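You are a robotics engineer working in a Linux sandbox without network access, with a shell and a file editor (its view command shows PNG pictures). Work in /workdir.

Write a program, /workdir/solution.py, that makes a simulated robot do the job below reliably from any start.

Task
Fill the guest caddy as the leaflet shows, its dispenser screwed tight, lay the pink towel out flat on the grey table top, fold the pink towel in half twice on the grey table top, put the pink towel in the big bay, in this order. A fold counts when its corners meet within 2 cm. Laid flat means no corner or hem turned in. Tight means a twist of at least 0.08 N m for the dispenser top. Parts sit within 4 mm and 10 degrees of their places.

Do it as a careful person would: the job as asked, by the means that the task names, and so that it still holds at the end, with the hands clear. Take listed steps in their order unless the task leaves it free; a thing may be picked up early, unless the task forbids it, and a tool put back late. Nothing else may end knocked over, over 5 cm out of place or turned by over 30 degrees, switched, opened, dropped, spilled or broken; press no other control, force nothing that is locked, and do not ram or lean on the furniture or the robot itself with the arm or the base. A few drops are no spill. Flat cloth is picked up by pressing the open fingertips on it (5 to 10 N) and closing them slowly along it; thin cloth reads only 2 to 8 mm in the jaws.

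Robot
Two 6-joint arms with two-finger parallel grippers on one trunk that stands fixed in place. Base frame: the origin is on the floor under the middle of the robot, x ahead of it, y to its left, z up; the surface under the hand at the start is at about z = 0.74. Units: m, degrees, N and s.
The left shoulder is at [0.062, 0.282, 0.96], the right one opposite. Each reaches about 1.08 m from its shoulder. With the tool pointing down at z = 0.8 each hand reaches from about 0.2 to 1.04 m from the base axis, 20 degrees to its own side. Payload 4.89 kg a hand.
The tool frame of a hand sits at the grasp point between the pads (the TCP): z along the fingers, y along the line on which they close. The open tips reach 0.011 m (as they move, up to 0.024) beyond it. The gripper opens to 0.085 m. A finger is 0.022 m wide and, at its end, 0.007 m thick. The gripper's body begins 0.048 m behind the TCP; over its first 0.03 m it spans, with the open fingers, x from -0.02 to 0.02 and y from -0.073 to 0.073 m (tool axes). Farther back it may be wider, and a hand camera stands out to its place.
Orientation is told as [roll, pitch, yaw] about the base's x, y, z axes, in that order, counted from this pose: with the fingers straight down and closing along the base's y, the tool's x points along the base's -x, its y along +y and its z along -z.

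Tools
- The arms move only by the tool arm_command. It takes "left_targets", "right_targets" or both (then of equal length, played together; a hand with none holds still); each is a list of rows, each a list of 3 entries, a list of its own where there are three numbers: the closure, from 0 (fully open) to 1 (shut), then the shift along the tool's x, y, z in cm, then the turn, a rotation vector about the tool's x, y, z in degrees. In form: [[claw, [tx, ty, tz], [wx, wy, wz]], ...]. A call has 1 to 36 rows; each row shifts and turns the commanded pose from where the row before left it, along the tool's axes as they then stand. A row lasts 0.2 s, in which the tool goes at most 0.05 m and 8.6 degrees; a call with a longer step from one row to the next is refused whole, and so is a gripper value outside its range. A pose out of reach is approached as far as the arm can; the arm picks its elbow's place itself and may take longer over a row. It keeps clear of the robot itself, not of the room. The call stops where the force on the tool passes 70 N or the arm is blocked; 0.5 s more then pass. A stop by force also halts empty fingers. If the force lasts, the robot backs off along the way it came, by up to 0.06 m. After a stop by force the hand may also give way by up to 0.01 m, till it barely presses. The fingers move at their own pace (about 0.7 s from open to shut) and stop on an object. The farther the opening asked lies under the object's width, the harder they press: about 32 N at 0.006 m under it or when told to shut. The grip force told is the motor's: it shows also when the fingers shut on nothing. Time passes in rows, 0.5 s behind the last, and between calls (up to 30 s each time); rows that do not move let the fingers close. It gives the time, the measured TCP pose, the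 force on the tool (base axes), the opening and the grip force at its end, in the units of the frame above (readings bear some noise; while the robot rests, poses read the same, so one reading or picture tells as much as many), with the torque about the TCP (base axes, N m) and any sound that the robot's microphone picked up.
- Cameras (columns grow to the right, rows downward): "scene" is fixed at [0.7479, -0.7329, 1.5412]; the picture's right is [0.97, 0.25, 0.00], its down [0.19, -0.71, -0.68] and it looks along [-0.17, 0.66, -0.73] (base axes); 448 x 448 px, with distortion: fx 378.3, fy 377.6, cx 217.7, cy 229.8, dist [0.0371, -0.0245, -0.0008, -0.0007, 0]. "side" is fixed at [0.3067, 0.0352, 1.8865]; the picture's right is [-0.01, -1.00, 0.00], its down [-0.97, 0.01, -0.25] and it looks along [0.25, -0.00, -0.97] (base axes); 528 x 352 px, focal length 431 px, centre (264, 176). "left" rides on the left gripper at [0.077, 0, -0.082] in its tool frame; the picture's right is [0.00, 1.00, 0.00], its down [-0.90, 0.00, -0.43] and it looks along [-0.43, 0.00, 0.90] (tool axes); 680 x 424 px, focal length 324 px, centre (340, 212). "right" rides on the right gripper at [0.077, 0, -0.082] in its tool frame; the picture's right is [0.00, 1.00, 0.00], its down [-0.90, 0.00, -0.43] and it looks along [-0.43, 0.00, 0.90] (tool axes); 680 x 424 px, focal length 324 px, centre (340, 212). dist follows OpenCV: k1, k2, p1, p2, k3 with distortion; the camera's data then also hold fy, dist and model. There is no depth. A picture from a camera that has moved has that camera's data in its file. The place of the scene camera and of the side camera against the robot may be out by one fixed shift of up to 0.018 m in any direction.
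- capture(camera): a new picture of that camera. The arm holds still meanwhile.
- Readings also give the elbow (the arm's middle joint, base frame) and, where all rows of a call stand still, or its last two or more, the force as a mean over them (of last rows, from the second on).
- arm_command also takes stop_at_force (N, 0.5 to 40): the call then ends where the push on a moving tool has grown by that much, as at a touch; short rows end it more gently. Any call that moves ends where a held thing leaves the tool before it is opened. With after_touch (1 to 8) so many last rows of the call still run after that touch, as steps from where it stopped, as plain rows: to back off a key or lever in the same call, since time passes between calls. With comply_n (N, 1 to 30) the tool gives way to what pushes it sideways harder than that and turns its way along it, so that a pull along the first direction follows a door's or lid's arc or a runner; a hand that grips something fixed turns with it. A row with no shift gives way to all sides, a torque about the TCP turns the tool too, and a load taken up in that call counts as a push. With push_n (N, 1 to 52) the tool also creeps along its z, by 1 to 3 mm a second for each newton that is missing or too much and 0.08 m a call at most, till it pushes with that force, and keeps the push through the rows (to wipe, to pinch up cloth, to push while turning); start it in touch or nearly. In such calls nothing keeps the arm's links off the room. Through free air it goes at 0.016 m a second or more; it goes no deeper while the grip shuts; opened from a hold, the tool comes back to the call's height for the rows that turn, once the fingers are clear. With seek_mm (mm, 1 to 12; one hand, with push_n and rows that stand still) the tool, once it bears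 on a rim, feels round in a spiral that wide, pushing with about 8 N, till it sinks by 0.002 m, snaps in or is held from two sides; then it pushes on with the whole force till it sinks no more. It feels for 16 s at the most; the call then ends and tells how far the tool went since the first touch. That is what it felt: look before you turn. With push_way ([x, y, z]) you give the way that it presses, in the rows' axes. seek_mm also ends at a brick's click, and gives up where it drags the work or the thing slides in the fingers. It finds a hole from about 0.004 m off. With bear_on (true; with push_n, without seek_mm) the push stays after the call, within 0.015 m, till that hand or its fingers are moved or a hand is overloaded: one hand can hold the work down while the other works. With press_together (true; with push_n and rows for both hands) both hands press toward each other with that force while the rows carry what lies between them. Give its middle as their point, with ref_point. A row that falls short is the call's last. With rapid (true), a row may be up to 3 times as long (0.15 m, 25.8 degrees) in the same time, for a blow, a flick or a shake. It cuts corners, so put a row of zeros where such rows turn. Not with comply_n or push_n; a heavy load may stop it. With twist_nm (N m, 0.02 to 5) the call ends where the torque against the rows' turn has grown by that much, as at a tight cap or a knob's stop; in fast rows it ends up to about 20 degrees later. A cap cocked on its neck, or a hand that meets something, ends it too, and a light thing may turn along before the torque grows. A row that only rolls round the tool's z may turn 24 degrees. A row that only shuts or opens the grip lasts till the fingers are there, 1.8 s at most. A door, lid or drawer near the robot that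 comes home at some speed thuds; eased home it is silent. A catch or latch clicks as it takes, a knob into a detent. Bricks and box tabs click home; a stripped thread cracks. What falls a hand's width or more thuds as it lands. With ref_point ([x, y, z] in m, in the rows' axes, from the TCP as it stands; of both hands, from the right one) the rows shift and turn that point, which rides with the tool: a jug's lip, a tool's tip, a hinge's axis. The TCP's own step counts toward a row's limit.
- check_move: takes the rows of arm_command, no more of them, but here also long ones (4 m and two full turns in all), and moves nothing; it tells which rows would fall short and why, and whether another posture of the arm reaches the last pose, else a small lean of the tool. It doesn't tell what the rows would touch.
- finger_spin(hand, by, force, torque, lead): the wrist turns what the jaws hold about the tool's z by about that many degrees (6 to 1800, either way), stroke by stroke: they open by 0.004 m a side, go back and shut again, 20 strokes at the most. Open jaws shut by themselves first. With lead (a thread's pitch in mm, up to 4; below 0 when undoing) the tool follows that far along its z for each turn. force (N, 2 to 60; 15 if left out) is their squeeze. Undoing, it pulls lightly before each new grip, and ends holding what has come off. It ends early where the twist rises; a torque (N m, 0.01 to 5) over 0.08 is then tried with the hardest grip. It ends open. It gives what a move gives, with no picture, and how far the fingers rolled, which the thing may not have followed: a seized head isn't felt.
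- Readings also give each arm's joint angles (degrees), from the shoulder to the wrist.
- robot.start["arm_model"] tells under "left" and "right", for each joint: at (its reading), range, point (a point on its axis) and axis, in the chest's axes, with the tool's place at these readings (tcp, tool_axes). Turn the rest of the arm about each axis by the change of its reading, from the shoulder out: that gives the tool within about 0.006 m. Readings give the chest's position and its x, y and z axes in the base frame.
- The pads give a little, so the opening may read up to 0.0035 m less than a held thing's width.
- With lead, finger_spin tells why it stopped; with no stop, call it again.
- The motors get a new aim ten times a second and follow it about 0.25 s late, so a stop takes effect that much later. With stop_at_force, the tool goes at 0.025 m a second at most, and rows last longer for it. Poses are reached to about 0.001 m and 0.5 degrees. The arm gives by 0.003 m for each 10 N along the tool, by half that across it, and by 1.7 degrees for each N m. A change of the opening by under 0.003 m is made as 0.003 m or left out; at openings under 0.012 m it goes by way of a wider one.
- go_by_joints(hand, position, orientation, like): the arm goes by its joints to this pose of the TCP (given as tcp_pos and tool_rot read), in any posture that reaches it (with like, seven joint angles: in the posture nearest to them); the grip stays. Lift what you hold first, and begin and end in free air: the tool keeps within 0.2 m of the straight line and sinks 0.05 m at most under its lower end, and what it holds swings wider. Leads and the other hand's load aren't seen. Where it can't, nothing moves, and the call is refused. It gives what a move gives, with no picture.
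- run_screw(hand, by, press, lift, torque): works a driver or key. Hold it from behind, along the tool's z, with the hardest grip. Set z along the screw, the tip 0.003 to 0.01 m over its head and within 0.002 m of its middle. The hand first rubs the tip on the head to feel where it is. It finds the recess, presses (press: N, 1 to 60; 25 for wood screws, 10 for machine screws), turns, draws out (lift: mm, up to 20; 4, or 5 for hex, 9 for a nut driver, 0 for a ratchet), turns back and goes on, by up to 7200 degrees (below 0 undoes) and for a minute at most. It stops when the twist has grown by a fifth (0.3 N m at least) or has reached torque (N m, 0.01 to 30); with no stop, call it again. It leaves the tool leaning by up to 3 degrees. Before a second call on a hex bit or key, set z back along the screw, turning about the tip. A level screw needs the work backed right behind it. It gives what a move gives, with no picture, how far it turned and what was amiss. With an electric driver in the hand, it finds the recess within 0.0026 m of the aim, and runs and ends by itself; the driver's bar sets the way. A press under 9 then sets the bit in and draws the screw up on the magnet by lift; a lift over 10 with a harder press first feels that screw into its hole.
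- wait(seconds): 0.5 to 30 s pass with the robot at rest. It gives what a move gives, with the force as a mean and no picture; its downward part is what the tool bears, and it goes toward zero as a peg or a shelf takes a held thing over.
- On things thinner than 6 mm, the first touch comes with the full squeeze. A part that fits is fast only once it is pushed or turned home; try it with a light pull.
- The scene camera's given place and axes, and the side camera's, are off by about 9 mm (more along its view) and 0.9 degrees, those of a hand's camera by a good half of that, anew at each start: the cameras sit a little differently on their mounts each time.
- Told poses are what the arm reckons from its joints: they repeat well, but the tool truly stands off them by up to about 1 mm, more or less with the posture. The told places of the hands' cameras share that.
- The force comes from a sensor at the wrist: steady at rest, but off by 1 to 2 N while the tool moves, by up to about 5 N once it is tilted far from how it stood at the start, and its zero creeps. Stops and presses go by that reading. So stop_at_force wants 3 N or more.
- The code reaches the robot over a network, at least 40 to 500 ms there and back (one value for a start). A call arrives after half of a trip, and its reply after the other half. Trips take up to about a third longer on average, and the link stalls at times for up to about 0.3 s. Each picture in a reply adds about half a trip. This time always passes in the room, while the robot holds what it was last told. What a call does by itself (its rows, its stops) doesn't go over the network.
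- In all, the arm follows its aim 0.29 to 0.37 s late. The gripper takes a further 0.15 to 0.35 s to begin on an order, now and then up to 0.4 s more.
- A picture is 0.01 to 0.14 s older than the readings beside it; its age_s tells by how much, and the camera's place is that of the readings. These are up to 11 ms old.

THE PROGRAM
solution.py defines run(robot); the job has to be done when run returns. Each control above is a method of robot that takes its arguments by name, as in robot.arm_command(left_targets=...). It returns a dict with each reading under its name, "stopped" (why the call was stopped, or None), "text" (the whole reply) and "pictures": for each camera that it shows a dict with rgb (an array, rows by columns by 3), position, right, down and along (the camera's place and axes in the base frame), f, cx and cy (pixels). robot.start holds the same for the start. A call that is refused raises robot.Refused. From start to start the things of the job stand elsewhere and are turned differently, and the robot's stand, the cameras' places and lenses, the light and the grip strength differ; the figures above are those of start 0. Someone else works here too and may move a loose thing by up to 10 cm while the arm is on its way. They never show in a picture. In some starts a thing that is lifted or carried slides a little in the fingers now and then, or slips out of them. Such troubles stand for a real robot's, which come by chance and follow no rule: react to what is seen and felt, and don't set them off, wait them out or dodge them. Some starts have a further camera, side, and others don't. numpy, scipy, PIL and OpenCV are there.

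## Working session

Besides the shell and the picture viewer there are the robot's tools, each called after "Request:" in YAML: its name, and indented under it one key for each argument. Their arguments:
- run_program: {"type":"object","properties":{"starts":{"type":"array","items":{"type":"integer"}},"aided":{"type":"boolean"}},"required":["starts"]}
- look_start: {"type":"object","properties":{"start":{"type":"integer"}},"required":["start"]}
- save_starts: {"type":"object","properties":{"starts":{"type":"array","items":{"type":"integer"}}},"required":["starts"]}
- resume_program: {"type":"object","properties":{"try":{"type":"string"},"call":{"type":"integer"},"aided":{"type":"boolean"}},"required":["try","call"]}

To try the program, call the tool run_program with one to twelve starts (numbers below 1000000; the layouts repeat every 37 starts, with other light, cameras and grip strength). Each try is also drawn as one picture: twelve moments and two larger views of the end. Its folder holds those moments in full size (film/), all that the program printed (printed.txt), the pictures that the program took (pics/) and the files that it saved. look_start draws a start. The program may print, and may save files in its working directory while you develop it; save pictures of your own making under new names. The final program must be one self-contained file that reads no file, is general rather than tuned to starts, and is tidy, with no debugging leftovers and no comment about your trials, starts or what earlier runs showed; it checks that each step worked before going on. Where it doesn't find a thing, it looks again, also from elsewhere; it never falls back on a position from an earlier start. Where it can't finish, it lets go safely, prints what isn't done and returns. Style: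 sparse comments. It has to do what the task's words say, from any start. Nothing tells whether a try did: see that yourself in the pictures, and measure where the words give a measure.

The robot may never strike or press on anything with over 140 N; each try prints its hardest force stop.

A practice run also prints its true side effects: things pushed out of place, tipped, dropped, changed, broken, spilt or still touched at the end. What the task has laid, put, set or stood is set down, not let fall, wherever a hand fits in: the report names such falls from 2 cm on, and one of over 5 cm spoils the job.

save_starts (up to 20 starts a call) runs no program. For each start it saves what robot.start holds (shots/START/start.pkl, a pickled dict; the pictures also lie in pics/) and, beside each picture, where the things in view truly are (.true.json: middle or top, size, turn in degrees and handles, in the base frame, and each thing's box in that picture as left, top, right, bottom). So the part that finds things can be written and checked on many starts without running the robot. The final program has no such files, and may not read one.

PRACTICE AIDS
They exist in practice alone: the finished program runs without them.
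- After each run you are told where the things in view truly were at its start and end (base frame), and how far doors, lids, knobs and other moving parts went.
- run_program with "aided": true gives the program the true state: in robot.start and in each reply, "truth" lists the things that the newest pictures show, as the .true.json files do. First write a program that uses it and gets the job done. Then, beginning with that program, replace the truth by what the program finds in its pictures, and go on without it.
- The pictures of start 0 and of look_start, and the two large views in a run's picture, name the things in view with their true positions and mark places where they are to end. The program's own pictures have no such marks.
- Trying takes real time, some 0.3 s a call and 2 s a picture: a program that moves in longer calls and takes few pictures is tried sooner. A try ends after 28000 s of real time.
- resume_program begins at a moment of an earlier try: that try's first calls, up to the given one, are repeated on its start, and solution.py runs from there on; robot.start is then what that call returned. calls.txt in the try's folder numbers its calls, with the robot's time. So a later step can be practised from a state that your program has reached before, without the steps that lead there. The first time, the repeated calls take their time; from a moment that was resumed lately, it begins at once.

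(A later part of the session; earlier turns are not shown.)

```bash
cd /workdir; ls; wc -l src/*.py; cat tools/build.sh; cat src/a_base.py src/a_dbg.py src/b_arm.py
```

```text
__pycache__
log.txt
old
pics
runs
shots
solution.py
src
start0
tools
v
    97 src/a_base.py
    51 src/a_dbg.py
   172 src/b_arm.py
   279 src/c_view.py
    50 src/d_models.py
   140 src/d_search.py
   145 src/e_room.py
   321 src/f_job.py
    99 src/g_outline.py
   377 src/h_towel.py
   174 src/i_fold.py
     9 src/j_run.py
    38 src/x_f1.py
    23 src/x_fold.py
     1 src/x_k.py
    18 src/x_probe.py
    18 src/x_state.py
    20 src/x_towel.py
  2032 total
#!/bin/sh
cd /workdir
if [ "$1" = final ]; then cat src/a_base.py src/[b-w]_*.py | grep -v '  #D$' > solution.py; else cat src/[a-w]_*.py $@ > solution.py; fi
python -m pyflakes solution.py 2>/dev/null | grep -v "multiple\|imported but" | head; python -m py_compile solution.py
import functools
import itertools
import math

import cv2
import numpy as np
from scipy.ndimage import gaussian_filter1d, minimum_filter1d
from scipy.spatial import ConvexHull

DOWN = np.diag([-1.0, 1.0, -1.0])
UP = np.array([0.0, 0.0, 1.0])
TABLE = 0.74


def vec(*a):
    return np.array(a, float)


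def unit(v):
    v = np.asarray(v, float)
    return v / (np.linalg.norm(v) + 1e-12)


def norm(v):
    return float(np.linalg.norm(v))


def rot(v):
    """Rotation matrix of a rotation vector in degrees."""
    return cv2.Rodrigues(np.radians(np.asarray(v, float)))[0]


def rotvec(R):
    return np.degrees(cv2.Rodrigues(R)[0].ravel())


def rz(a):
    return rot([0, 0, a])


def heading(a):
    return vec(math.cos(math.radians(a)), math.sin(math.radians(a)), 0)


def bearing(v):
    return math.degrees(math.atan2(v[1], v[0]))


def wrap(a, period=360.0):
    return (a + period / 2) % period - period / 2


def at(p, z):
    return vec(p[0], p[1], z)


def tool(yaw=0.0, pitch=0.0, roll=0.0):
    """Tool axes: fingers down, then rolled, pitched and turned about the base axes."""
    return rz(yaw) @ rot([0, pitch, 0]) @ rot([roll, 0, 0]) @ DOWN


def yaw_of(R):
    """The yaw of tool axes, whichever way they lean."""
    return math.degrees(math.atan2(-R[1, 0] - R[0, 1], R[1, 1] - R[0, 0]))


def angle(a, b):
    return math.degrees(math.acos(np.clip(unit(a) @ unit(b), -1, 1)))


class Pose:
    def __init__(self, p, R=None):
        self.p, self.R = np.array(p, float), np.eye(3) if R is None else R

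    def __call__(self, *x):
        return np.asarray(x[0] if len(x) == 1 else x, float) @ self.R.T + self.p

    def __matmul__(self, other):
        return Pose(self(other.p), self.R @ other.R)

    def __add__(self, shift):
        return Pose(self.p + shift, self.R)

    def inverse(self):
        return Pose(-self.R.T @ self.p, self.R.T)

    @property
    def yaw(self):
        return bearing(self.R[:, 0])

    @property
    def tilt(self):
        return angle(self.R[:, 2], UP)


class Failed(Exception):
    """A step did not work."""

import time, pickle
from scipy.spatial.transform import Rotation
T0 = time.time()
_LOG = open('log.txt', 'w')
TRUTH = {}
NOW = [0.0]
NAMES = {'bottle': 'square dispenser bottle', 'jar': 'round guest jar', 'lid': 'wooden jar lid', 'holder': 'oblong soap holder', 'soap': 'yellow guest soap', 'pump': 'dispenser top', 'caddy': 'guest caddy'}
def _f(x):
    if isinstance(x, np.ndarray): return str(np.round(x, 1 if np.abs(x).max() > 3 else 3).tolist()).replace(' ', '')
    return '%.3f' % x if isinstance(x, (float, np.floating)) else x
def log(*a):
    print('%4.0f' % NOW[0], *[_f(x) for x in a], file=_LOG, flush=True)
def show(B, tag, h, goal=None):
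    NOW[0] = B.reply['time_s']
    log(tag, h.side[0], h.p if goal is None else 'off ' + str(((h.p - goal) * 1000).round(1)), 'yaw %.0f' % yaw_of(h.R), 'F', h.force.round(1), 'gap %.1f' % (h.gap * 1000), (B.reply['stopped'] or '')[:160])
_N = [0]
def keep(job, hand, reply):
    NOW[0] = job.body.reply['time_s']
    t = {t['name']: t for t in reply.get('truth', [])}
    TRUTH.clear(); TRUTH.update(t)
    p = dict(reply['pictures'][hand.side]); p['png'] = cv2.imencode('.png', p.pop('rgb'))[1]
    p.update(tag=_N[0], cam=hand.side, truth=t, tool=(hand.p, hand.R, hand.gap), time=NOW[0], fix=(hand.mount['fix'].p, hand.mount['fix'].R, hand.mount.get('grey')),
             parts={n: (q.p, q.R) for n, q in list(job.room.parts.items()) + [(k, getattr(job.room, k)) for k in ('caddy', 'board', 'leaflet')] if q})
    with open('views.pkl', 'ab') as f: pickle.dump(p, f)
    log('pic', _N[0], hand.side[0]); _N[0] += 1
def err(name, pose):
    t = TRUTH.get(NAMES[name])
    if not t: return ''
    s = CADDY if name == 'caddy' else SHAPES[name]
    return 'err %s tilt %.0f/%s' % (((pose((s.low + s.high) / 2) - t['centre']) * 1000).round(1), pose.tilt, t['tilt'])
V = {}
def towel_truth(tag=''):
    t = TRUTH.get('pink towel')
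    if t:
        c = np.array(t['own_corners'])
        log('  T' + tag, c, t['lies_open'], t['top_z'], 'sides', np.array([norm(c[i] - c[(i + 1) % 4]) for i in range(4)]))
def towel_log(o):
    towel_truth()
    pose, half = o.box()
    log('  O', pose.p[:2], '%.1f' % pose.yaw, 2 * half, 'area %.3f' % o.share, 'whole' if o.whole else 'cut', 'FLAT' if o.is_flat() else '', ' '.join('%s:%.1f' % (_f(c.tip[:2]), c.fault) for c in o.corners if c.fault < 3))
def peek(job):
    r = job.robot.capture(camera='scene')
    TRUTH.clear(); TRUTH.update({t['name']: t for t in r.get('truth', [])}); towel_truth('p')
def keep_start(robot):
    pickle.dump({k: v for k, v in robot.start.items() if k not in ('pictures', 'truth', 'text')}, open('start.pkl', 'wb'))
def which(p):
    t = TRUTH.get('pink towel')
    if not t: return -2
    d = np.linalg.norm((np.array(t['own_corners']) - p)[:, :2], axis=1)
    return d.argmin() if d.min() < 0.02 else -1


def tip_reach(gap):
    """How far the finger tips stand beyond the TCP at an opening."""
    return float(np.interp(gap, [0, 0.021, 0.0425, 0.059, 0.072, 0.0852], [0.0244, 0.0246, 0.0227, 0.0193, 0.016, 0.0114]))


def claw_for(gap):
    return float(np.clip(1 - gap / 0.0852, 0, 1))


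def distance(a, b):
    """The free distance between two sets of balls."""
    return (np.linalg.norm(a[:, None, :3] - b[:, :3], axis=2) - a[:, 3:] - b[:, 3]).min()


class Hand:
    """Latest readings and the kinematics of one arm."""

    def __init__(self, side, start):
        self.side = side
        self.sign = 1 if side == 'left' else -1
        self.claw, self.held, self.bite = 0.0, None, None
        self.mount = {'fix': Pose([0, 0, 0]), 'known': False}
        model = start['arm_model'][side]
        chest, axes = vec(*start['chest position']), np.array(start['chest axes']).T
        used = [k for k, a in enumerate(model['axis']) if norm(a) > 0.5]
        self.used = used
        self.q0 = np.array(model['at'])[used]
        self.limits = np.array(model['range'])[used]
        self.points = np.array(model['point'])[used] @ axes.T + chest
        self.axes = np.array([unit(axes @ model['axis'][k]) for k in used])
        self.read(start)
        self.p0, self.R0 = self.p, self.R

    def read(self, reply):
        s = self.side
        roll, pitch, yaw = reply[s + '_tool_rot']
        self.p, self.R = vec(*reply[s + '_tcp_pos']), tool(yaw, pitch, roll)
        self.force = vec(*reply.get(s + '_mean force', reply[s + '_ft_force']))
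        self.torque = vec(*reply[s + '_torque'])
        self.gap = reply[s + '_finger_gap']
        self.q = np.array(reply[s + '_joint angles'])[self.used]

    @property
    def pose(self):
        return Pose(self.p, self.R)

    def chain(self, q):
        R, t = np.eye(3), np.zeros(3)
        points, axes = [], []
        for a, c, dq in zip(self.axes, self.points, q - self.q0):
            points.append(R @ c + t)
            axes.append(R @ a)
            J = rot(a * dq)
            R, t = R @ J, R @ (c - J @ c) + t
        return R @ self.p0 + t, R @ self.R0, np.array(points), np.array(axes)

    def swing(self, p):
        return bearing(p - self.points[0]) - bearing(self.p0 - self.points[0])

    @functools.lru_cache(64)
    def solve(self, pose):
        """The joint angles and the joints' places for a pose, or None."""
        q = self.q0.copy()
        swing = self.swing(pose(0, 0, -0.24))
        q[0] += swing * self.axes[0, 2]
        q[5] = wrap(q[5] + (yaw_of(pose.R) - yaw_of(self.R0) - swing) * self.axes[5, 2])
        for _ in range(14):
            p, R, points, axes = self.chain(q)
            e = np.hstack([pose.p - p, 0.3 * np.radians(rotvec(pose.R @ R.T))])
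            if norm(e) < 1e-3:
                return q, points
            J = np.hstack([np.cross(axes, p - points), 0.3 * axes]).T
            dq = np.degrees(J.T @ np.linalg.solve(J @ J.T + 1e-4 * np.eye(6), e))
            q += dq * min(1, 25 / (np.abs(dq).max() + 1e-9))
        return None

    def reaches(self, pose):
        """Whether the arm takes this pose with ease, its wrist clear of the table and of the trunk."""
        solved = self.solve(pose)
        if not solved or pose.p[0] < 0.22:
            return False
        q, points = solved
        return bool((q > self.limits[:, 0] + 6).all() and (q < self.limits[:, 1] - 6).all() and q[2] > 20
                    and abs(q[4] - 90) < 68 and points[3, 2] > TABLE + 0.09 and norm((points[5] - points[0])[:2]) > 0.225)

    def balls(self, pose):
        """Balls (x, y, z, radius) that cover the hand, the wrist and the forearm at a pose."""
        balls = [(*pose(p), r) for *p, r in ((0, 0, -0.24, 0.06), (0, 0, -0.16, 0.05), (0, -0.035, -0.075, 0.04), (0, 0.035, -0.075, 0.04),
                                             (0.075, 0, -0.087, 0.035), (0, 0, -0.01, 0.035))]
        solved = self.solve(pose)
        if solved:
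            elbow, first, second = solved[1][2:5]
            balls += [(*p, 0.06) for p in (second, first, 0.75 * first + 0.25 * elbow, 0.5 * (first + elbow))]
        return np.array(balls)

    def eased(self, p, R, axis=None):
        """These tool axes, leaned as little as the arm needs to reach p."""
        if axis is None:
            axis = unit(np.cross(UP, p - self.points[0]))
        for lean in (0, 12, -12, 24, -24, 36, -36, 48, -48):
            if self.reaches(Pose(p, rot(axis * lean) @ R)):
                return rot(axis * lean) @ R
        raise Failed('a pose is out of reach')

    def sweep(self, start, goal, shares):
        """Poses between two others, turning the way round that the wrist allows."""
        yaws = [wrap(yaw_of(q.R) - self.swing(q.p)) + self.swing(q.p) for q in (start, goal)]
        ends = [rz(-y) @ q.R for y, q in zip(yaws, (start, goal))]
        spin = rotvec(ends[1] @ ends[0].T)
        return [Pose(start.p + t * (goal.p - start.p), rz(yaws[0] + t * (yaws[1] - yaws[0])) @ rot(t * spin) @ ends[0]) for t in shares]


class Body:
    """Both arms: turns lists of way points (position, axes, claw) into rows."""

    def __init__(self, robot):
        self.robot = robot
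        self.left, self.right = Hand('left', robot.start), Hand('right', robot.start)
        self.reply = robot.start

    def call(self, name, **args):
        self.reply = getattr(self.robot, name)(**args)
        self.left.read(self.reply)
        self.right.read(self.reply)
        return self.reply

    def apart(self, poses):
        """The free distance between the arms; a hand without a pose stands where it is."""
        return distance(*(h.balls(poses.get(h, h.pose)) for h in (self.left, self.right)))

    def rows(self, paths, step, turn):
        state = {h: (h.p, h.R, h.claw) for h in paths}
        rows = {h: [] for h in paths}
        for k in range(len(next(iter(paths.values())))):
            legs, n = {}, 1
            for h, path in paths.items():
                p, R, claw = state[h]
                goal = tuple(path[k]) + (None,) * (3 - len(path[k]))
                state[h] = tuple(old if new is None else new for old, new in zip(state[h], goal))
                legs[h] = (state[h][0] - p, R, rotvec(R.T @ state[h][1]))
                n = max(n, math.ceil(norm(legs[h][0]) / step), math.ceil(norm(legs[h][2]) / turn))
            for h, (shift, R, spin) in legs.items():
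                for _ in range(n):
                    rows[h].append([float(state[h][2]), (R.T @ shift * 100 / n).tolist(), (spin / n).tolist()])
                    R = R @ rot(spin / n)
        return rows

    def play(self, paths, step=0.048, turn=8.4, **options):
        """Run way points for one or both hands; returns why it stopped, or None."""
        rows = self.rows(paths, step, turn)
        poses = {h: h.pose for h in paths}
        least = min(0.015, self.apart(poses) - 0.005)
        for k, row in enumerate(zip(*rows.values())):
            poses = {h: q @ Pose(vec(*r[1]) / 100, rot(r[2])) for (h, q), r in zip(poses.items(), row)}
            if (len(rows[next(iter(rows))]) - k) % 2 and self.apart(poses) < least:
                raise Failed('the arms would meet')
        for k in range(0, len(next(iter(rows.values()))), 36):
            part = {h.side + '_targets': r[k:k + 36] for h, r in rows.items()}
            reply = self.call('arm_command', **part, **options)
            for h, r in rows.items():
                h.claw = r[k:k + 36][-1][0]
            if reply['stopped']:
                return reply['stopped']
        if not options and any(norm(h.p - q.p) > 0.03 for h, q in poses.items()):
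            log('SHORT', [(h.p - q.p).round(3) for h, q in poses.items()], reply['text'][:900])  #D
            return 'it fell short'
        return None

    def go(self, hand, *path, **options):
        return self.play({hand: path}, **options)
```

```bash
cd /workdir; cat src/f_job.py src/j_run.py
```

```text
ORDER = ('bottle', 'pump', 'jar', 'lid', 'holder', 'soap')
SURE = {'bottle': 0.42, 'pump': 0.4, 'jar': 0.55, 'lid': 0.42, 'holder': 0.5, 'soap': 0.55}
FLAT = (1e-5, 1e-3, 1e-3)


def aimed(target, R, distance):
    """The tool pose with these axes whose camera looks at the target."""
    return Pose(target - R @ CAMERA(0, 0, distance), R)


class Job:
    """Looking and moving, for all the steps."""

    def __init__(self, robot):
        self.robot, self.body, self.room = robot, Body(robot), Room()
        self.hands = self.left, self.right = self.body.left, self.body.right
        keep_start(robot)  #D

    def look(self, hand):
        reply = self.robot.capture(camera=hand.side)
        keep(self, hand, reply)  #D
        return View(reply['pictures'][hand.side], hand.mount, hand.pose, hand.gap)

    def other(self, hand):
        return self.left if hand is self.right else self.right

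    def rest(self, hand):
        """Where a hand waits while the other one works."""
        y = self.room.caddy.p[1] + (0.22 if hand is self.left else -0.72)
        return Pose([max(self.room.caddy.p[0] - 0.03, 0.45), y, 1.02], tool())

    def route(self, hand, goal, claw=None):
        """Way points up, across and down to a pose, as low as is safe."""
        cloud, skip = gripper_cloud(max(hand.gap, 0.0852 * (1 - (hand.claw if claw is None else claw)))), None
        if hand.held:
            skip, grip = hand.held
            cloud = np.vstack([cloud, grip(SHAPES[skip].points[::2])])
        steps = hand.sweep(hand.pose, goal, np.linspace(0, 1, 13))
        far = norm((goal.p - hand.p)[:2]) > 0.12
        for level in np.arange(min(hand.p[2], goal.p[2]), 1.2, 0.015):
            way = [Pose(at(q.p, max(q.p[2], level)), q.R) for q in steps]
            if all(self.room.clearance(q(cloud), skip) > 0.014 and (not far or q(cloud)[:, 2].min() > TABLE + 0.07) for q in way[1:-1]):
                break
        return [(q.p, q.R, claw) for q in (way[0], way[4], way[8], way[12], goal)]

    def move(self, goals):
        """Take one or both hands to poses; an idle hand that is not at its rest goes there."""
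        for hand in (self.left, self.right):
            if hand not in goals and norm(hand.p - self.rest(hand).p) > 0.02 and not hand.held:
                goals[hand] = (self.rest(hand), 0.0)
        stop = self.body.play({hand: self.route(hand, *goal) for hand, goal in goals.items()})
        if stop:
            raise Failed(f'the arm stopped on its way ({stop})')

    def view(self, hand, target, distance=0.24, yaw=0.0):
        for pitch, more in ((10, 0), (22, 0), (-8, 0), (25, 0.08), (38, 0.08), (-22, 0.05)):
            pose = aimed(target, tool(yaw, pitch), distance + more)
            if hand.reaches(pose) and self.room.clearance(pose(gripper_cloud(0.085))) > 0.02:
                self.move({hand: (pose, 0.0)})
                return self.look(hand)
        return None

    def survey(self):
        """Find the caddy, the board and the leaflet, and fit each camera's mount on the first two."""
        room, hands = self.room, (self.left, self.right)
        views = {h: [] for h in hands}
        for x in (0.5, 0.62, 0.42):
            self.body.play({h: [(at(h.p, 1.1),), (vec(x, y, 1.14), tool(0, 18), 0.0)] for h, y in zip(hands, (0.25, -0.35))})
            for h in hands:
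                views[h].append(self.look(h))
            room.caddy = find_slab(views[self.left], CADDY, (0.15, -0.1), (0.9, 0.6))
            room.board = find_slab(views[self.right], BOARD, (0.15, -0.8), (0.9, -0.05))
            if room.caddy and room.board:
                break
        else:
            raise Failed('the caddy or the board is not to be seen')
        for yaw, ahead in ((65, 0.03), (0, 0.12), (-65, 0.03)):
            R = tool(yaw, 14)
            self.body.play({h: [(q.p, q.R)] for h, q in ((self.left, aimed(room.caddy(ahead, 0, 0) + heading(yaw) * 0.02, R, 0.42)),
                                                         (self.right, aimed(room.board(ahead, 0, 0), R, 0.42)))})
            for h in hands:
                views[h].append(self.look(h))
        room.caddy, room.board = (fit(shape, pose, views[h], (20, 12, 6, 4, 3, 2, 2), (0.01, 0.01) + FLAT + (3,), mount=h.mount)
                                  for h, shape, pose in zip(hands, (CADDY, BOARD), (room.caddy, room.board)))
        for h in hands:
            h.mount['known'] = True
            for v in views[h]:
                v.update()
        middle = (room.caddy.p + room.board.p)[:2] / 2
        room.leaflet = find_leaflet([views[h][k] for h in hands for k in (0, -2)], middle + (0.15, -0.1), middle + (0.35, 0.17))
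        room.map_cloth(views[self.right] + views[self.left][:1])
        log('survey', room.caddy.p, room.caddy.yaw, support(CADDY, room.caddy, views[self.left]), room.board.p, support(BOARD, room.board, views[self.right]), room.leaflet and room.leaflet.p, [(h.mount['fix'].p * 1000).round(1).tolist() for h in hands])  #D
        return views[self.right]

    def search(self, name, views, around, radius):
        """Find a part anywhere within the radius; returns whether it was found."""
        room, shape = self.room, SHAPES[name]
        cells = lattice(around[:2] - radius, around[:2] + radius, 0.004)
        heat = cv2.GaussianBlur(colour_map(views, shape.colour, cells, TABLE + (0.05 if name == 'jar' else 0.025)), (0, 0), 2.5 if name == 'pump' else 4)
        places = np.dstack([cells, np.zeros_like(heat)])
        heat[places[..., 0] < min(room.caddy.p[0], room.board.p[0]) - 0.21] = 0
        if room.leaflet:
            behind = room.leaflet.inverse()(places)
            heat[(behind[..., 0] > -0.01) & (np.abs(behind[..., 1]) < 0.22)] = 0
        taken = [(n, p(0, 0, MIDDLE[n])) for n, p in room.parts.items() if n != name]
        for _, p in taken:
            heat[np.linalg.norm(cells - p[:2], axis=2) < 0.028] = 0
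        found = []
        for spot in peaks(heat, cells, 0.045, 0.08, 4 if name == 'soap' else 7):
            near = best_views(views, at(spot, TABLE + 0.02), 3)
            found += [(score, pose, near) for score, pose in guesses(name, spot, near)]
        best = (SURE[name], None)
        for _, pose, near in sorted(found, key=lambda f: -f[0])[:5]:
            pose = fit(shape, pose, near, (7, 5, 3, 2), (0.01, 0.01, 0.005, 8, 8, 10))
            score = support(shape, pose, near)
            if score > best[0] and all(norm((pose(0, 0, MIDDLE[name]) - p)[:2]) > 0.025 for _, p in taken):
                best = (score, pose)
        if best[1]:
            room.parts[name] = best[1]
        log('search', name, best[0], best[1] and err(name, best[1]))  #D
        return best[1] is not None

    def refit(self, name, views, loose=(0.005, 0.005, 0.003, 4, 4, 6)):
        """Check a part's known pose against new pictures; returns whether they bear it out."""
        shape, old = SHAPES[name], self.room.parts[name]
        others = self.room.near(name, old(0, 0, MIDDLE[name]))
        pose = fit(shape, old, views, (8, 5, 3, 2), loose, others)
        score = min(support(shape, pose, [v], others) for v in views[-1:])
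        log('refit', name, len(views), score, err(name, pose))  #D
        if score < 0.75 * SURE[name]:
            return False
        self.room.parts[name] = pose
        return True

    def track_caddy(self, view):
        room = self.room
        others = [(SHAPES[n], p) for n, p in room.parts.items() if norm(p.p - room.caddy.p) < 0.25]
        pose = fit(CADDY, room.caddy, [view], (6, 4, 2), (0.003, 0.003) + FLAT + (1,), others)
        log('caddy', (pose.p - room.caddy.p)[:2] * 1000, pose.yaw, support(CADDY, pose, [view], others), err('caddy', pose))  #D
        room.caddy = pose


class Filling(Job):
    def fill(self):
        views = self.survey()
        for name in ('lid', 'soap', 'jar', 'holder', 'bottle', 'pump'):
            self.search(name, views, self.room.board.p, 0.34)
        for name in ORDER:
            self.install(name)

    def install(self, name):
        self.tried = []
        for _ in range(8):
            try:
                if self.advance(name):
                    return
            except Failed as trouble:
                print(f'{name}: {trouble}')
                log('FAILED', name, trouble)  #D
                self.back_off()
        raise Failed(f'the {name} could not be fitted')

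    def back_off(self):
        for hand in (self.left, self.right):
            if hand.held:
                raise Failed('still holding')
            if hand.p[2] < 0.9:
                self.body.go(hand, (hand.p - 0.06 * hand.R[:, 2],), (at(hand.p - 0.06 * hand.R[:, 2], 0.93),))

    def advance(self, name):
        """Bring a part one carry nearer to its place; returns whether it is there."""
        room = self.room
        hand, views = self.sight(name)
        pose = room.parts[name]
        stage = room.caddy(0, BAY_Y - 0.015, FLOOR)
        upright = [rz(room.caddy.yaw + a) for a in range(0, 360, SAME_AFTER[name])]
        goals = []
        if hand is self.left and (name == 'pump' or pose.tilt < 30):
            home = room.goal(name)
            goals += [(Pose(home.p, home.R @ rz(a)), 0) for a in range(0, 360, SAME_AFTER[name])]
        elif name != 'pump':
            goals += [(Pose(stage, R), 0) for R in upright]
        if pose.tilt > 30 and (hand is self.right or not room.in_bay(name)):
            for spin in (0, 180) if name == 'pump' else range(0, 360, 90):
                R = rz(room.caddy.yaw) @ rot([-103 if name == 'pump' else -90, 0, 0]) @ rz(spin)
                p = room.caddy(-0.03, BAY_Y, FLOOR) - R[:, 2] * (0 if name == 'pump' else MIDDLE[name])
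                goals.append((Pose(at(p, stage[2] - (SHAPES[name].points @ R[2]).min()), R), 3))
        grasp = self.pick(hand, name, goals, views)
        final = hand is self.left and norm(grasp.goal.p - room.goal(name).p) < 0.02
        self.put(hand, name, grasp, final)
        if final and name == 'pump':
            self.screw()
        return final and self.confirm(name)

    def hand_for(self, name):
        p = self.room.parts[name].p
        return self.left if p[1] > self.room.caddy.p[1] - 0.14 else self.right

    def sight(self, name):
        """Look at a part from close by; returns the hand that is to take it, and its pictures."""
        room = self.room
        if name in room.parts:
            hand, spot = self.hand_for(name), room.parts[name](0, 0, MIDDLE[name])
            views = [self.view(hand, spot)]
            if views[0] and self.refit(name, views):
                return hand, views
            views = [v for v in views + [self.view(hand, spot, 0.36, a) for a in (40, -40)] if v]
            if self.search(name, views, spot, 0.2) and hand is self.hand_for(name):
                return hand, best_views(views, room.parts[name].p, 2)
        raise Failed('it is not to be seen')

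    def pick(self, hand, name, goals, views):
        room, shape = self.room, SHAPES[name]
        for _ in range(3):
            before = room.parts[name]
            grasp = plan_grasp(room, hand, self.rest(self.other(hand)).p, name, goals, self.tried)
            if not grasp:
                raise Failed('no way to take it')
            start = before @ grasp.hold
            log('plan', name, hand.side, grasp.cost, 'w', grasp.width, grasp.opening, 'yaw', round(yaw_of(start.R)), 'lean', round(angle(start.R[:, 2], -UP)), 'goal tilt', round(grasp.goal.tilt))  #D
            back = tip_reach(grasp.opening) - start.inverse()(before(shape.points))[:, 2].min() + 0.025
            self.move({hand: (start + -min(back, 0.09) * start.R[:, 2], claw_for(grasp.opening))})
            views = views[-1:] + [self.look(hand)]
            if not self.refit(name, views):
                raise Failed('it is no longer there')
            if norm((room.parts[name] @ grasp.hold).p - start.p) < 0.006:
                break
        start = room.parts[name] @ grasp.hold
        z = start.R[:, 2]
        above = start.p - z * ((start.p - hand.p) @ z - 0.005)
        stop = self.body.go(hand, (above, start.R), (start.p,), step=0.005, stop_at_force=6)
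        show(self.body, 'down', hand, start.p)  #D
        if stop and (start.p - hand.p) @ z > 0.005:
            self.tried.append(grasp)
            raise Failed('the fingers met something on the way down')
        self.body.go(hand, (None, None, 1.0))
        show(self.body, 'shut', hand)  #D
        if not -0.005 < hand.gap - grasp.width < 0.005:
            self.tried.append(grasp)
            self.body.go(hand, (None, None, claw_for(grasp.opening)))
            raise Failed('the grip missed')
        grip = hand.pose.inverse() @ room.parts[name]
        hand.held = (name, grip + (0, (grasp.hold.inverse().p - grip.p)[1], 0))
        return grasp

    def feel_grip(self, hand, width):
        if hand.gap < width - 0.008:
            name, grip = hand.held
            self.room.parts[name], hand.held = hand.pose @ grip, None
            raise Failed('it slipped from the fingers')

    def put(self, hand, name, grasp, final):
        room, shape = self.room, SHAPES[name]
        goal = grasp.goal
        depth = {'pump': 0.068, 'lid': 0.008, 'soap': 0.02}.get(name, 0.01) if final else 0.003
        self.body.go(hand, (hand.p + 0.025 * UP,), step=0.02)
        show(self.body, 'lifted', hand)  #D
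        self.feel_grip(hand, grasp.width)
        try:
            self.move({hand: (goal @ hand.held[1].inverse() + (depth + 0.025) * UP,)})
        finally:
            self.feel_grip(hand, grasp.width)
        view = self.look(hand)
        carried = fit(shape, hand.pose @ hand.held[1], [view], (10, 6, 4, 2), (0.003, 0.0005, 0.002, 0.7, 4, 0.7), axes=hand.R)
        log('in hand', name, support(shape, carried, [view]), (hand.pose.inverse()(carried(0, 0, MIDDLE[name])) - hand.held[1](0, 0, MIDDLE[name])) * 1000, rotvec(hand.R.T @ carried.R @ hand.held[1].R.T).round(1), err(name, carried))  #D
        room.parts[name] = carried
        hand.held = (name, hand.pose.inverse() @ carried)
        if final:
            was = room.goal(name)
            self.track_caddy(view)
            if name in SEATS:
                self.refit(SEATS[name][0], [view], (0.002, 0.002, 0.0003, 0.3, 0.3, 2))
            goal = room.goal(name) @ was.inverse() @ goal
        end = goal @ hand.held[1].inverse()
        self.body.go(hand, (end.p + (depth + 0.006) * UP, end.R), step=0.02)
        sink = 0.008 if name == 'pump' and final else 0.002
        way = [(end.p + h * UP, end.R) for h in np.r_[np.arange(depth + 0.002, 0.008, -0.004), np.arange(0.006, -sink - 0.001, -0.002)]]
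        self.body.go(hand, *way, stop_at_force=4)
        show(self.body, 'put ' + name, hand, end.p)  #D
        room.parts[name] = hand.pose @ hand.held[1]
        if hand.p[2] - end.p[2] > 0.005 and final:
            self.body.go(hand, (None,), push_n=8, seek_mm=5)
            show(self.body, 'seek', hand, end.p); log(self.body.reply['text'][:300])  #D
        room.parts[name], hand.held = hand.pose @ hand.held[1], None
        self.body.go(hand, (None, None, claw_for(max(grasp.width + 0.01, 0.02))))
        self.body.go(hand, (hand.p - 0.05 * hand.R[:, 2],), step=0.025)

    def screw(self):
        hand, room = self.left, self.room
        for k in range(3):
            pose = room.parts['pump']
            view = self.view(hand, pose(0, 0, 0.01), 0.2)
            self.refit('pump', [view], (0.002, 0.002, 0.003, 3, 3, 10))
            pose = room.parts['pump']
            yaw = min((wrap(pose.yaw + a) for a in (0, 180)), key=lambda y: -y if y < 150 else 999)
            p = at(room.parts['bottle'].p, pose.p[2] + 0.002 + tip_reach(0.032))
            self.move({hand: (Pose(p + 0.05 * UP, tool(yaw)), claw_for(0.05))})
            self.body.go(hand, (p, tool(yaw)), step=0.005, stop_at_force=6)
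            self.body.go(hand, (None, None, 1.0))
            show(self.body, 'regrip', hand, p)  #D
            for j in range(int((yaw + 170) // 60)):
                reply = self.body.call('arm_command', left_targets=[[1.0, [0, 0, 0], [0, 0, 10]]] * 6, push_n=4, twist_nm=0.15)
                show(self.body, 'twist', hand); log('   ', hand.torque, hand.q, reply['text'][:200] if j == 0 or reply['stopped'] else '')  #D
                if reply['stopped']:
                    break
            turned = yaw_of(hand.R) - yaw
            room.parts['pump'] = Pose(pose.p, rz(turned) @ pose.R)
            self.body.go(hand, (None, None, claw_for(0.05)))
            self.body.go(hand, (hand.p + 0.06 * UP,))
            if reply['stopped']:
                break

    def confirm(self, name):
        view = self.view(self.left, self.room.parts[name](0, 0, MIDDLE[name]), 0.22)
        self.track_caddy(view)
        self.refit(name, [view], (0.003, 0.003, 0.002, 3, 3, 4))
        pose, goal = self.room.parts[name], self.room.goal(name)
        log('confirm', name, (pose.p - goal.p) * 1000, pose.tilt, pose.yaw, TRUTH.get(NAMES[name]))  #D
        return True


class Whole(Filling, Folding):
    pass


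def run(robot):
    job = Whole(robot)
    job.fill()
```

```bash
cd /workdir; cat src/e_room.py
```

```text
@functools.lru_cache(64)
def gripper_cloud(gap):
    """Points on the outside of a gripper with its camera and wrist, in tool axes."""
    tip, y = tip_reach(gap), gap / 2
    heights = vec(0, 6, 13, 21, 29, 37, 44, 51, 60) / 1000
    outer = y + np.interp(heights, [0, 0.018, 0.037, 0.048], [0.0075, 0.011, 0.02, 0.033])
    points = [(x * (1 + 6 * h), s * b, tip - h) for h, o in zip(heights, outer) for b in (y, (y + o) / 2, o)
              for x in (-0.011, 0, 0.011) for s in (-1, 1)]
    points += [(x, b, -0.048) for x in (-0.02, 0, 0.02) for b in np.linspace(-y - 0.03, y + 0.03, 9)]
    points += [(x, b, z) for x in (-0.02, 0.02) for b in (-0.07, 0.07) for z in (-0.062, -0.08)]
    points += [(x, b, z) for x in (0.055, 0.08, 0.105) for b in (-0.025, 0, 0.025) for z in (-0.068, -0.105)]
    return np.vstack([points] + [ring(r, z, n=14) for r, z in ((0.04, -0.078), (0.045, -0.12), (0.05, -0.17), (0.06, -0.24))])


class Room:
    """What is known to stand on the table."""

    def __init__(self):
        self.caddy = self.board = self.leaflet = None
        self.parts = {}
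        self.cells = lattice((0.1, -1.0), (1.1, 0.6), 0.005)
        self.cloth = np.zeros(self.cells.shape[:2], np.float32)

    def map_cloth(self, views):
        self.cloth[:] = 0
        for colour, top in (('pink', 0.04), ('blue', 0.11)):
            mask = np.uint8(colour_map(views, colour, self.cells, TABLE + 0.012) > 0.45)
            inside = cv2.distanceTransform(mask, cv2.DIST_L2, 3) * 0.005
            self.cloth = np.maximum(self.cloth, np.minimum(top, inside * (0.4 + 8 * top)))

    def solids(self, skip=None):
        fixed = [(WALLS, self.caddy), (BOARD, self.board), (POST, self.board), (EASEL, self.leaflet)]
        return [s for s in fixed if s[1]] + [(SHAPES[n], p) for n, p in self.parts.items() if n != skip]

    def near(self, name, p):
        """The things close to p that may hide the part there."""
        return [(s, q) for s, q in self.solids(name) if s not in (EASEL, BOARD) and s.distance(q.inverse()(p[None])) < 0.029]

    def clearance(self, points, skip=None):
        """The least distance of the points from anything; cloth counts as soft."""
        heap = sample(self.cloth, ((points[:, :2] - self.cells[0, 0]) / 0.005)[:, ::-1])
        soft = np.where(heap > 0.003, 0.006 + 0.25 * (points[:, 2] - TABLE - heap), 1)
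        soft = np.maximum(soft, points[:, 2] - TABLE - heap)
        return min([points[:, 2].min() - TABLE, soft.min()]
                   + [shape.distance(pose.inverse()(points)) for shape, pose in self.solids(skip)])

    def goal(self, name):
        """Where a part belongs."""
        if name in WELL_X:
            return self.caddy @ Pose([WELL_X[name], WELL_Y, FLOOR])
        under, height = SEATS[name]
        return Pose(at(self.parts[under].p, TABLE + FLOOR + height), rz(self.parts[under].yaw) if name == 'soap' else np.eye(3))

    def in_bay(self, name):
        p = self.caddy.inverse()(self.parts[name](0, 0, MIDDLE[name]))
        return abs(p[0]) < 0.125 and abs(p[1] - BAY_Y) < 0.09


SEATS = {'pump': ('bottle', 0.085), 'lid': ('jar', 0.0526), 'soap': ('holder', 0.003)}
SAME_AFTER = {'bottle': 90, 'pump': 45, 'jar': 30, 'lid': 30, 'holder': 180, 'soap': 180}
# Where the jaws may close: middle, bearings of the closing line, width, how far the tips may pass the middle, cost.
ROUND, SQUARE, ACROSS, ALONG = range(0, 360, 15), range(0, 360, 90), (90, 270), (0, 180)
GRIPS = {
    'bottle': [((0, 0, 0.058), SQUARE, 0.05, (0.016, 0.006), 0), ((0, 0, 0.042), SQUARE, 0.05, (0.014,), 0.1),
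               ((0, 0, 0.0865), ROUND, 0.0238, (0.004,), 2)],
    'pump': [((0, 0, 0.0083), ROUND, 0.0318, (0.009, 0.005), 0), ((0, 0, 0.037), ROUND, 0.0192, (0.005,), 2.5)],
    'jar': [((0, 0, 0.04), ROUND, 0.054, (0.012, 0), 0)],
    'lid': [((0, 0, 0.021), ROUND, 0.0146, (0.0045,), 0)],
    'holder': [((x, 0, 0.016), ACROSS, 0.0556, (0.009, 0.0035), 40 * abs(x)) for x in (0, -0.012, 0.012, -0.024, 0.024)]
              + [((0, y, 0.016), ACROSS, 0.003, (0.007,), 3) for y in (-0.0263, 0.0263)],
    'soap': [((x, 0, 0.02), ACROSS, 0.0428, (0.011, 0.004, -0.002), 40 * abs(x)) for x in (0, -0.01, 0.01, -0.02, 0.02)]
            + [((0, 0, 0.02), ALONG, 0.0706, (0.011,), 2)],
}


class Grasp:
    """A hold on a part (the tool in the part's axes), and where the part is to go in it."""

    def __init__(self, hold, width, cost):
        self.hold, self.width, self.cost = hold, width, cost
        self.opening = self.goal = None


def grasps(hand, name, pose):
    back = pose.inverse()
    for middle, bearings, width, depths, cost in GRIPS[name]:
        for y in (pose.R @ heading(b) for b in bearings):
            if abs(y[2]) > 0.55:
                continue
            for lean in (0, -12, 12, -25, 25, -38, 38, -48, 48):
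                z = rot(y * lean) @ unit(y * y[2] - UP)
                R = np.c_[np.cross(y, z), y, z]
                turned = abs(wrap(yaw_of(R) - hand.swing(pose.p) / 2))
                for k, depth in enumerate(depths):
                    hold = back @ Pose(pose(middle) + z * (depth - tip_reach(width)), R)
                    yield Grasp(hold, width, cost + 0.5 * k + 0.025 * angle(z, -UP) + 2 * abs(y[2]) + (turned / 130) ** 2)


def tightness(clearance, enough):
    return 3 * max(0, 1 - clearance / enough) ** 2 + 20 * (clearance < 0.0005)


def plan_grasp(room, hand, other, name, goals, avoid=()):
    """The best hold that takes the part from where it is to one of the goals (pose, cost)."""
    pose, shape = room.parts[name], SHAPES[name]
    best, least = None, 30
    for g in sorted(grasps(hand, name, pose), key=lambda g: g.cost):
        if g.cost + min(extra for _, extra in goals) >= least:
            break
        start = pose @ g.hold
        options = []
        for goal, extra in goals:
            end = goal @ g.hold
            lean = angle(end.R[:, 2], -UP)
            if lean < 60:
                options.append((extra + 0.015 * lean + abs(wrap(yaw_of(end.R) - yaw_of(start.R))) / 300
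                                + (wrap(yaw_of(end.R) - hand.swing(end.p) / 2) / 130) ** 2, goal))
        options.sort(key=lambda o: o[0])
        cost = g.cost + sum(3 for a in avoid if angle(a.hold.R[:, 1], g.hold.R[:, 1]) % 160 < 20)
        if not options or cost + options[0][0] >= least:
            continue
        fits = []
        for spare in (0.016, 0.009):
            opening = min(max(g.width + spare, 0.02), 0.085)
            cloud = gripper_cloud(opening)
            own = shape.distance(g.hold(cloud))
            around = min(room.clearance(start(cloud), name), room.clearance(start(gripper_cloud(g.width)), name))
            fits.append((tightness(around, 0.007) + tightness(own, 0.003) + 60 * (0.016 - spare), opening))
        extra, g.opening = min(fits)
        cost += extra
        if cost + options[0][0] >= least or not (hand.reaches(start) and hand.reaches(start + 0.1 * UP)):
            continue
        for extra, goal in options:
            end = goal @ g.hold
            if cost + extra >= least:
                break
            extra += tightness(min(room.clearance(end(gripper_cloud(g.width + w)), name) for w in (0, 0.008)), 0.003)
            apart = norm((end(0, 0, -0.24) - other)[:2]) > 0.24
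            if cost + extra < least and apart and hand.reaches(end) and hand.reaches(end + 0.08 * UP):
                best, least, g.goal = g, cost + extra, goal
    if best:
        best.cost = least
    return best
```

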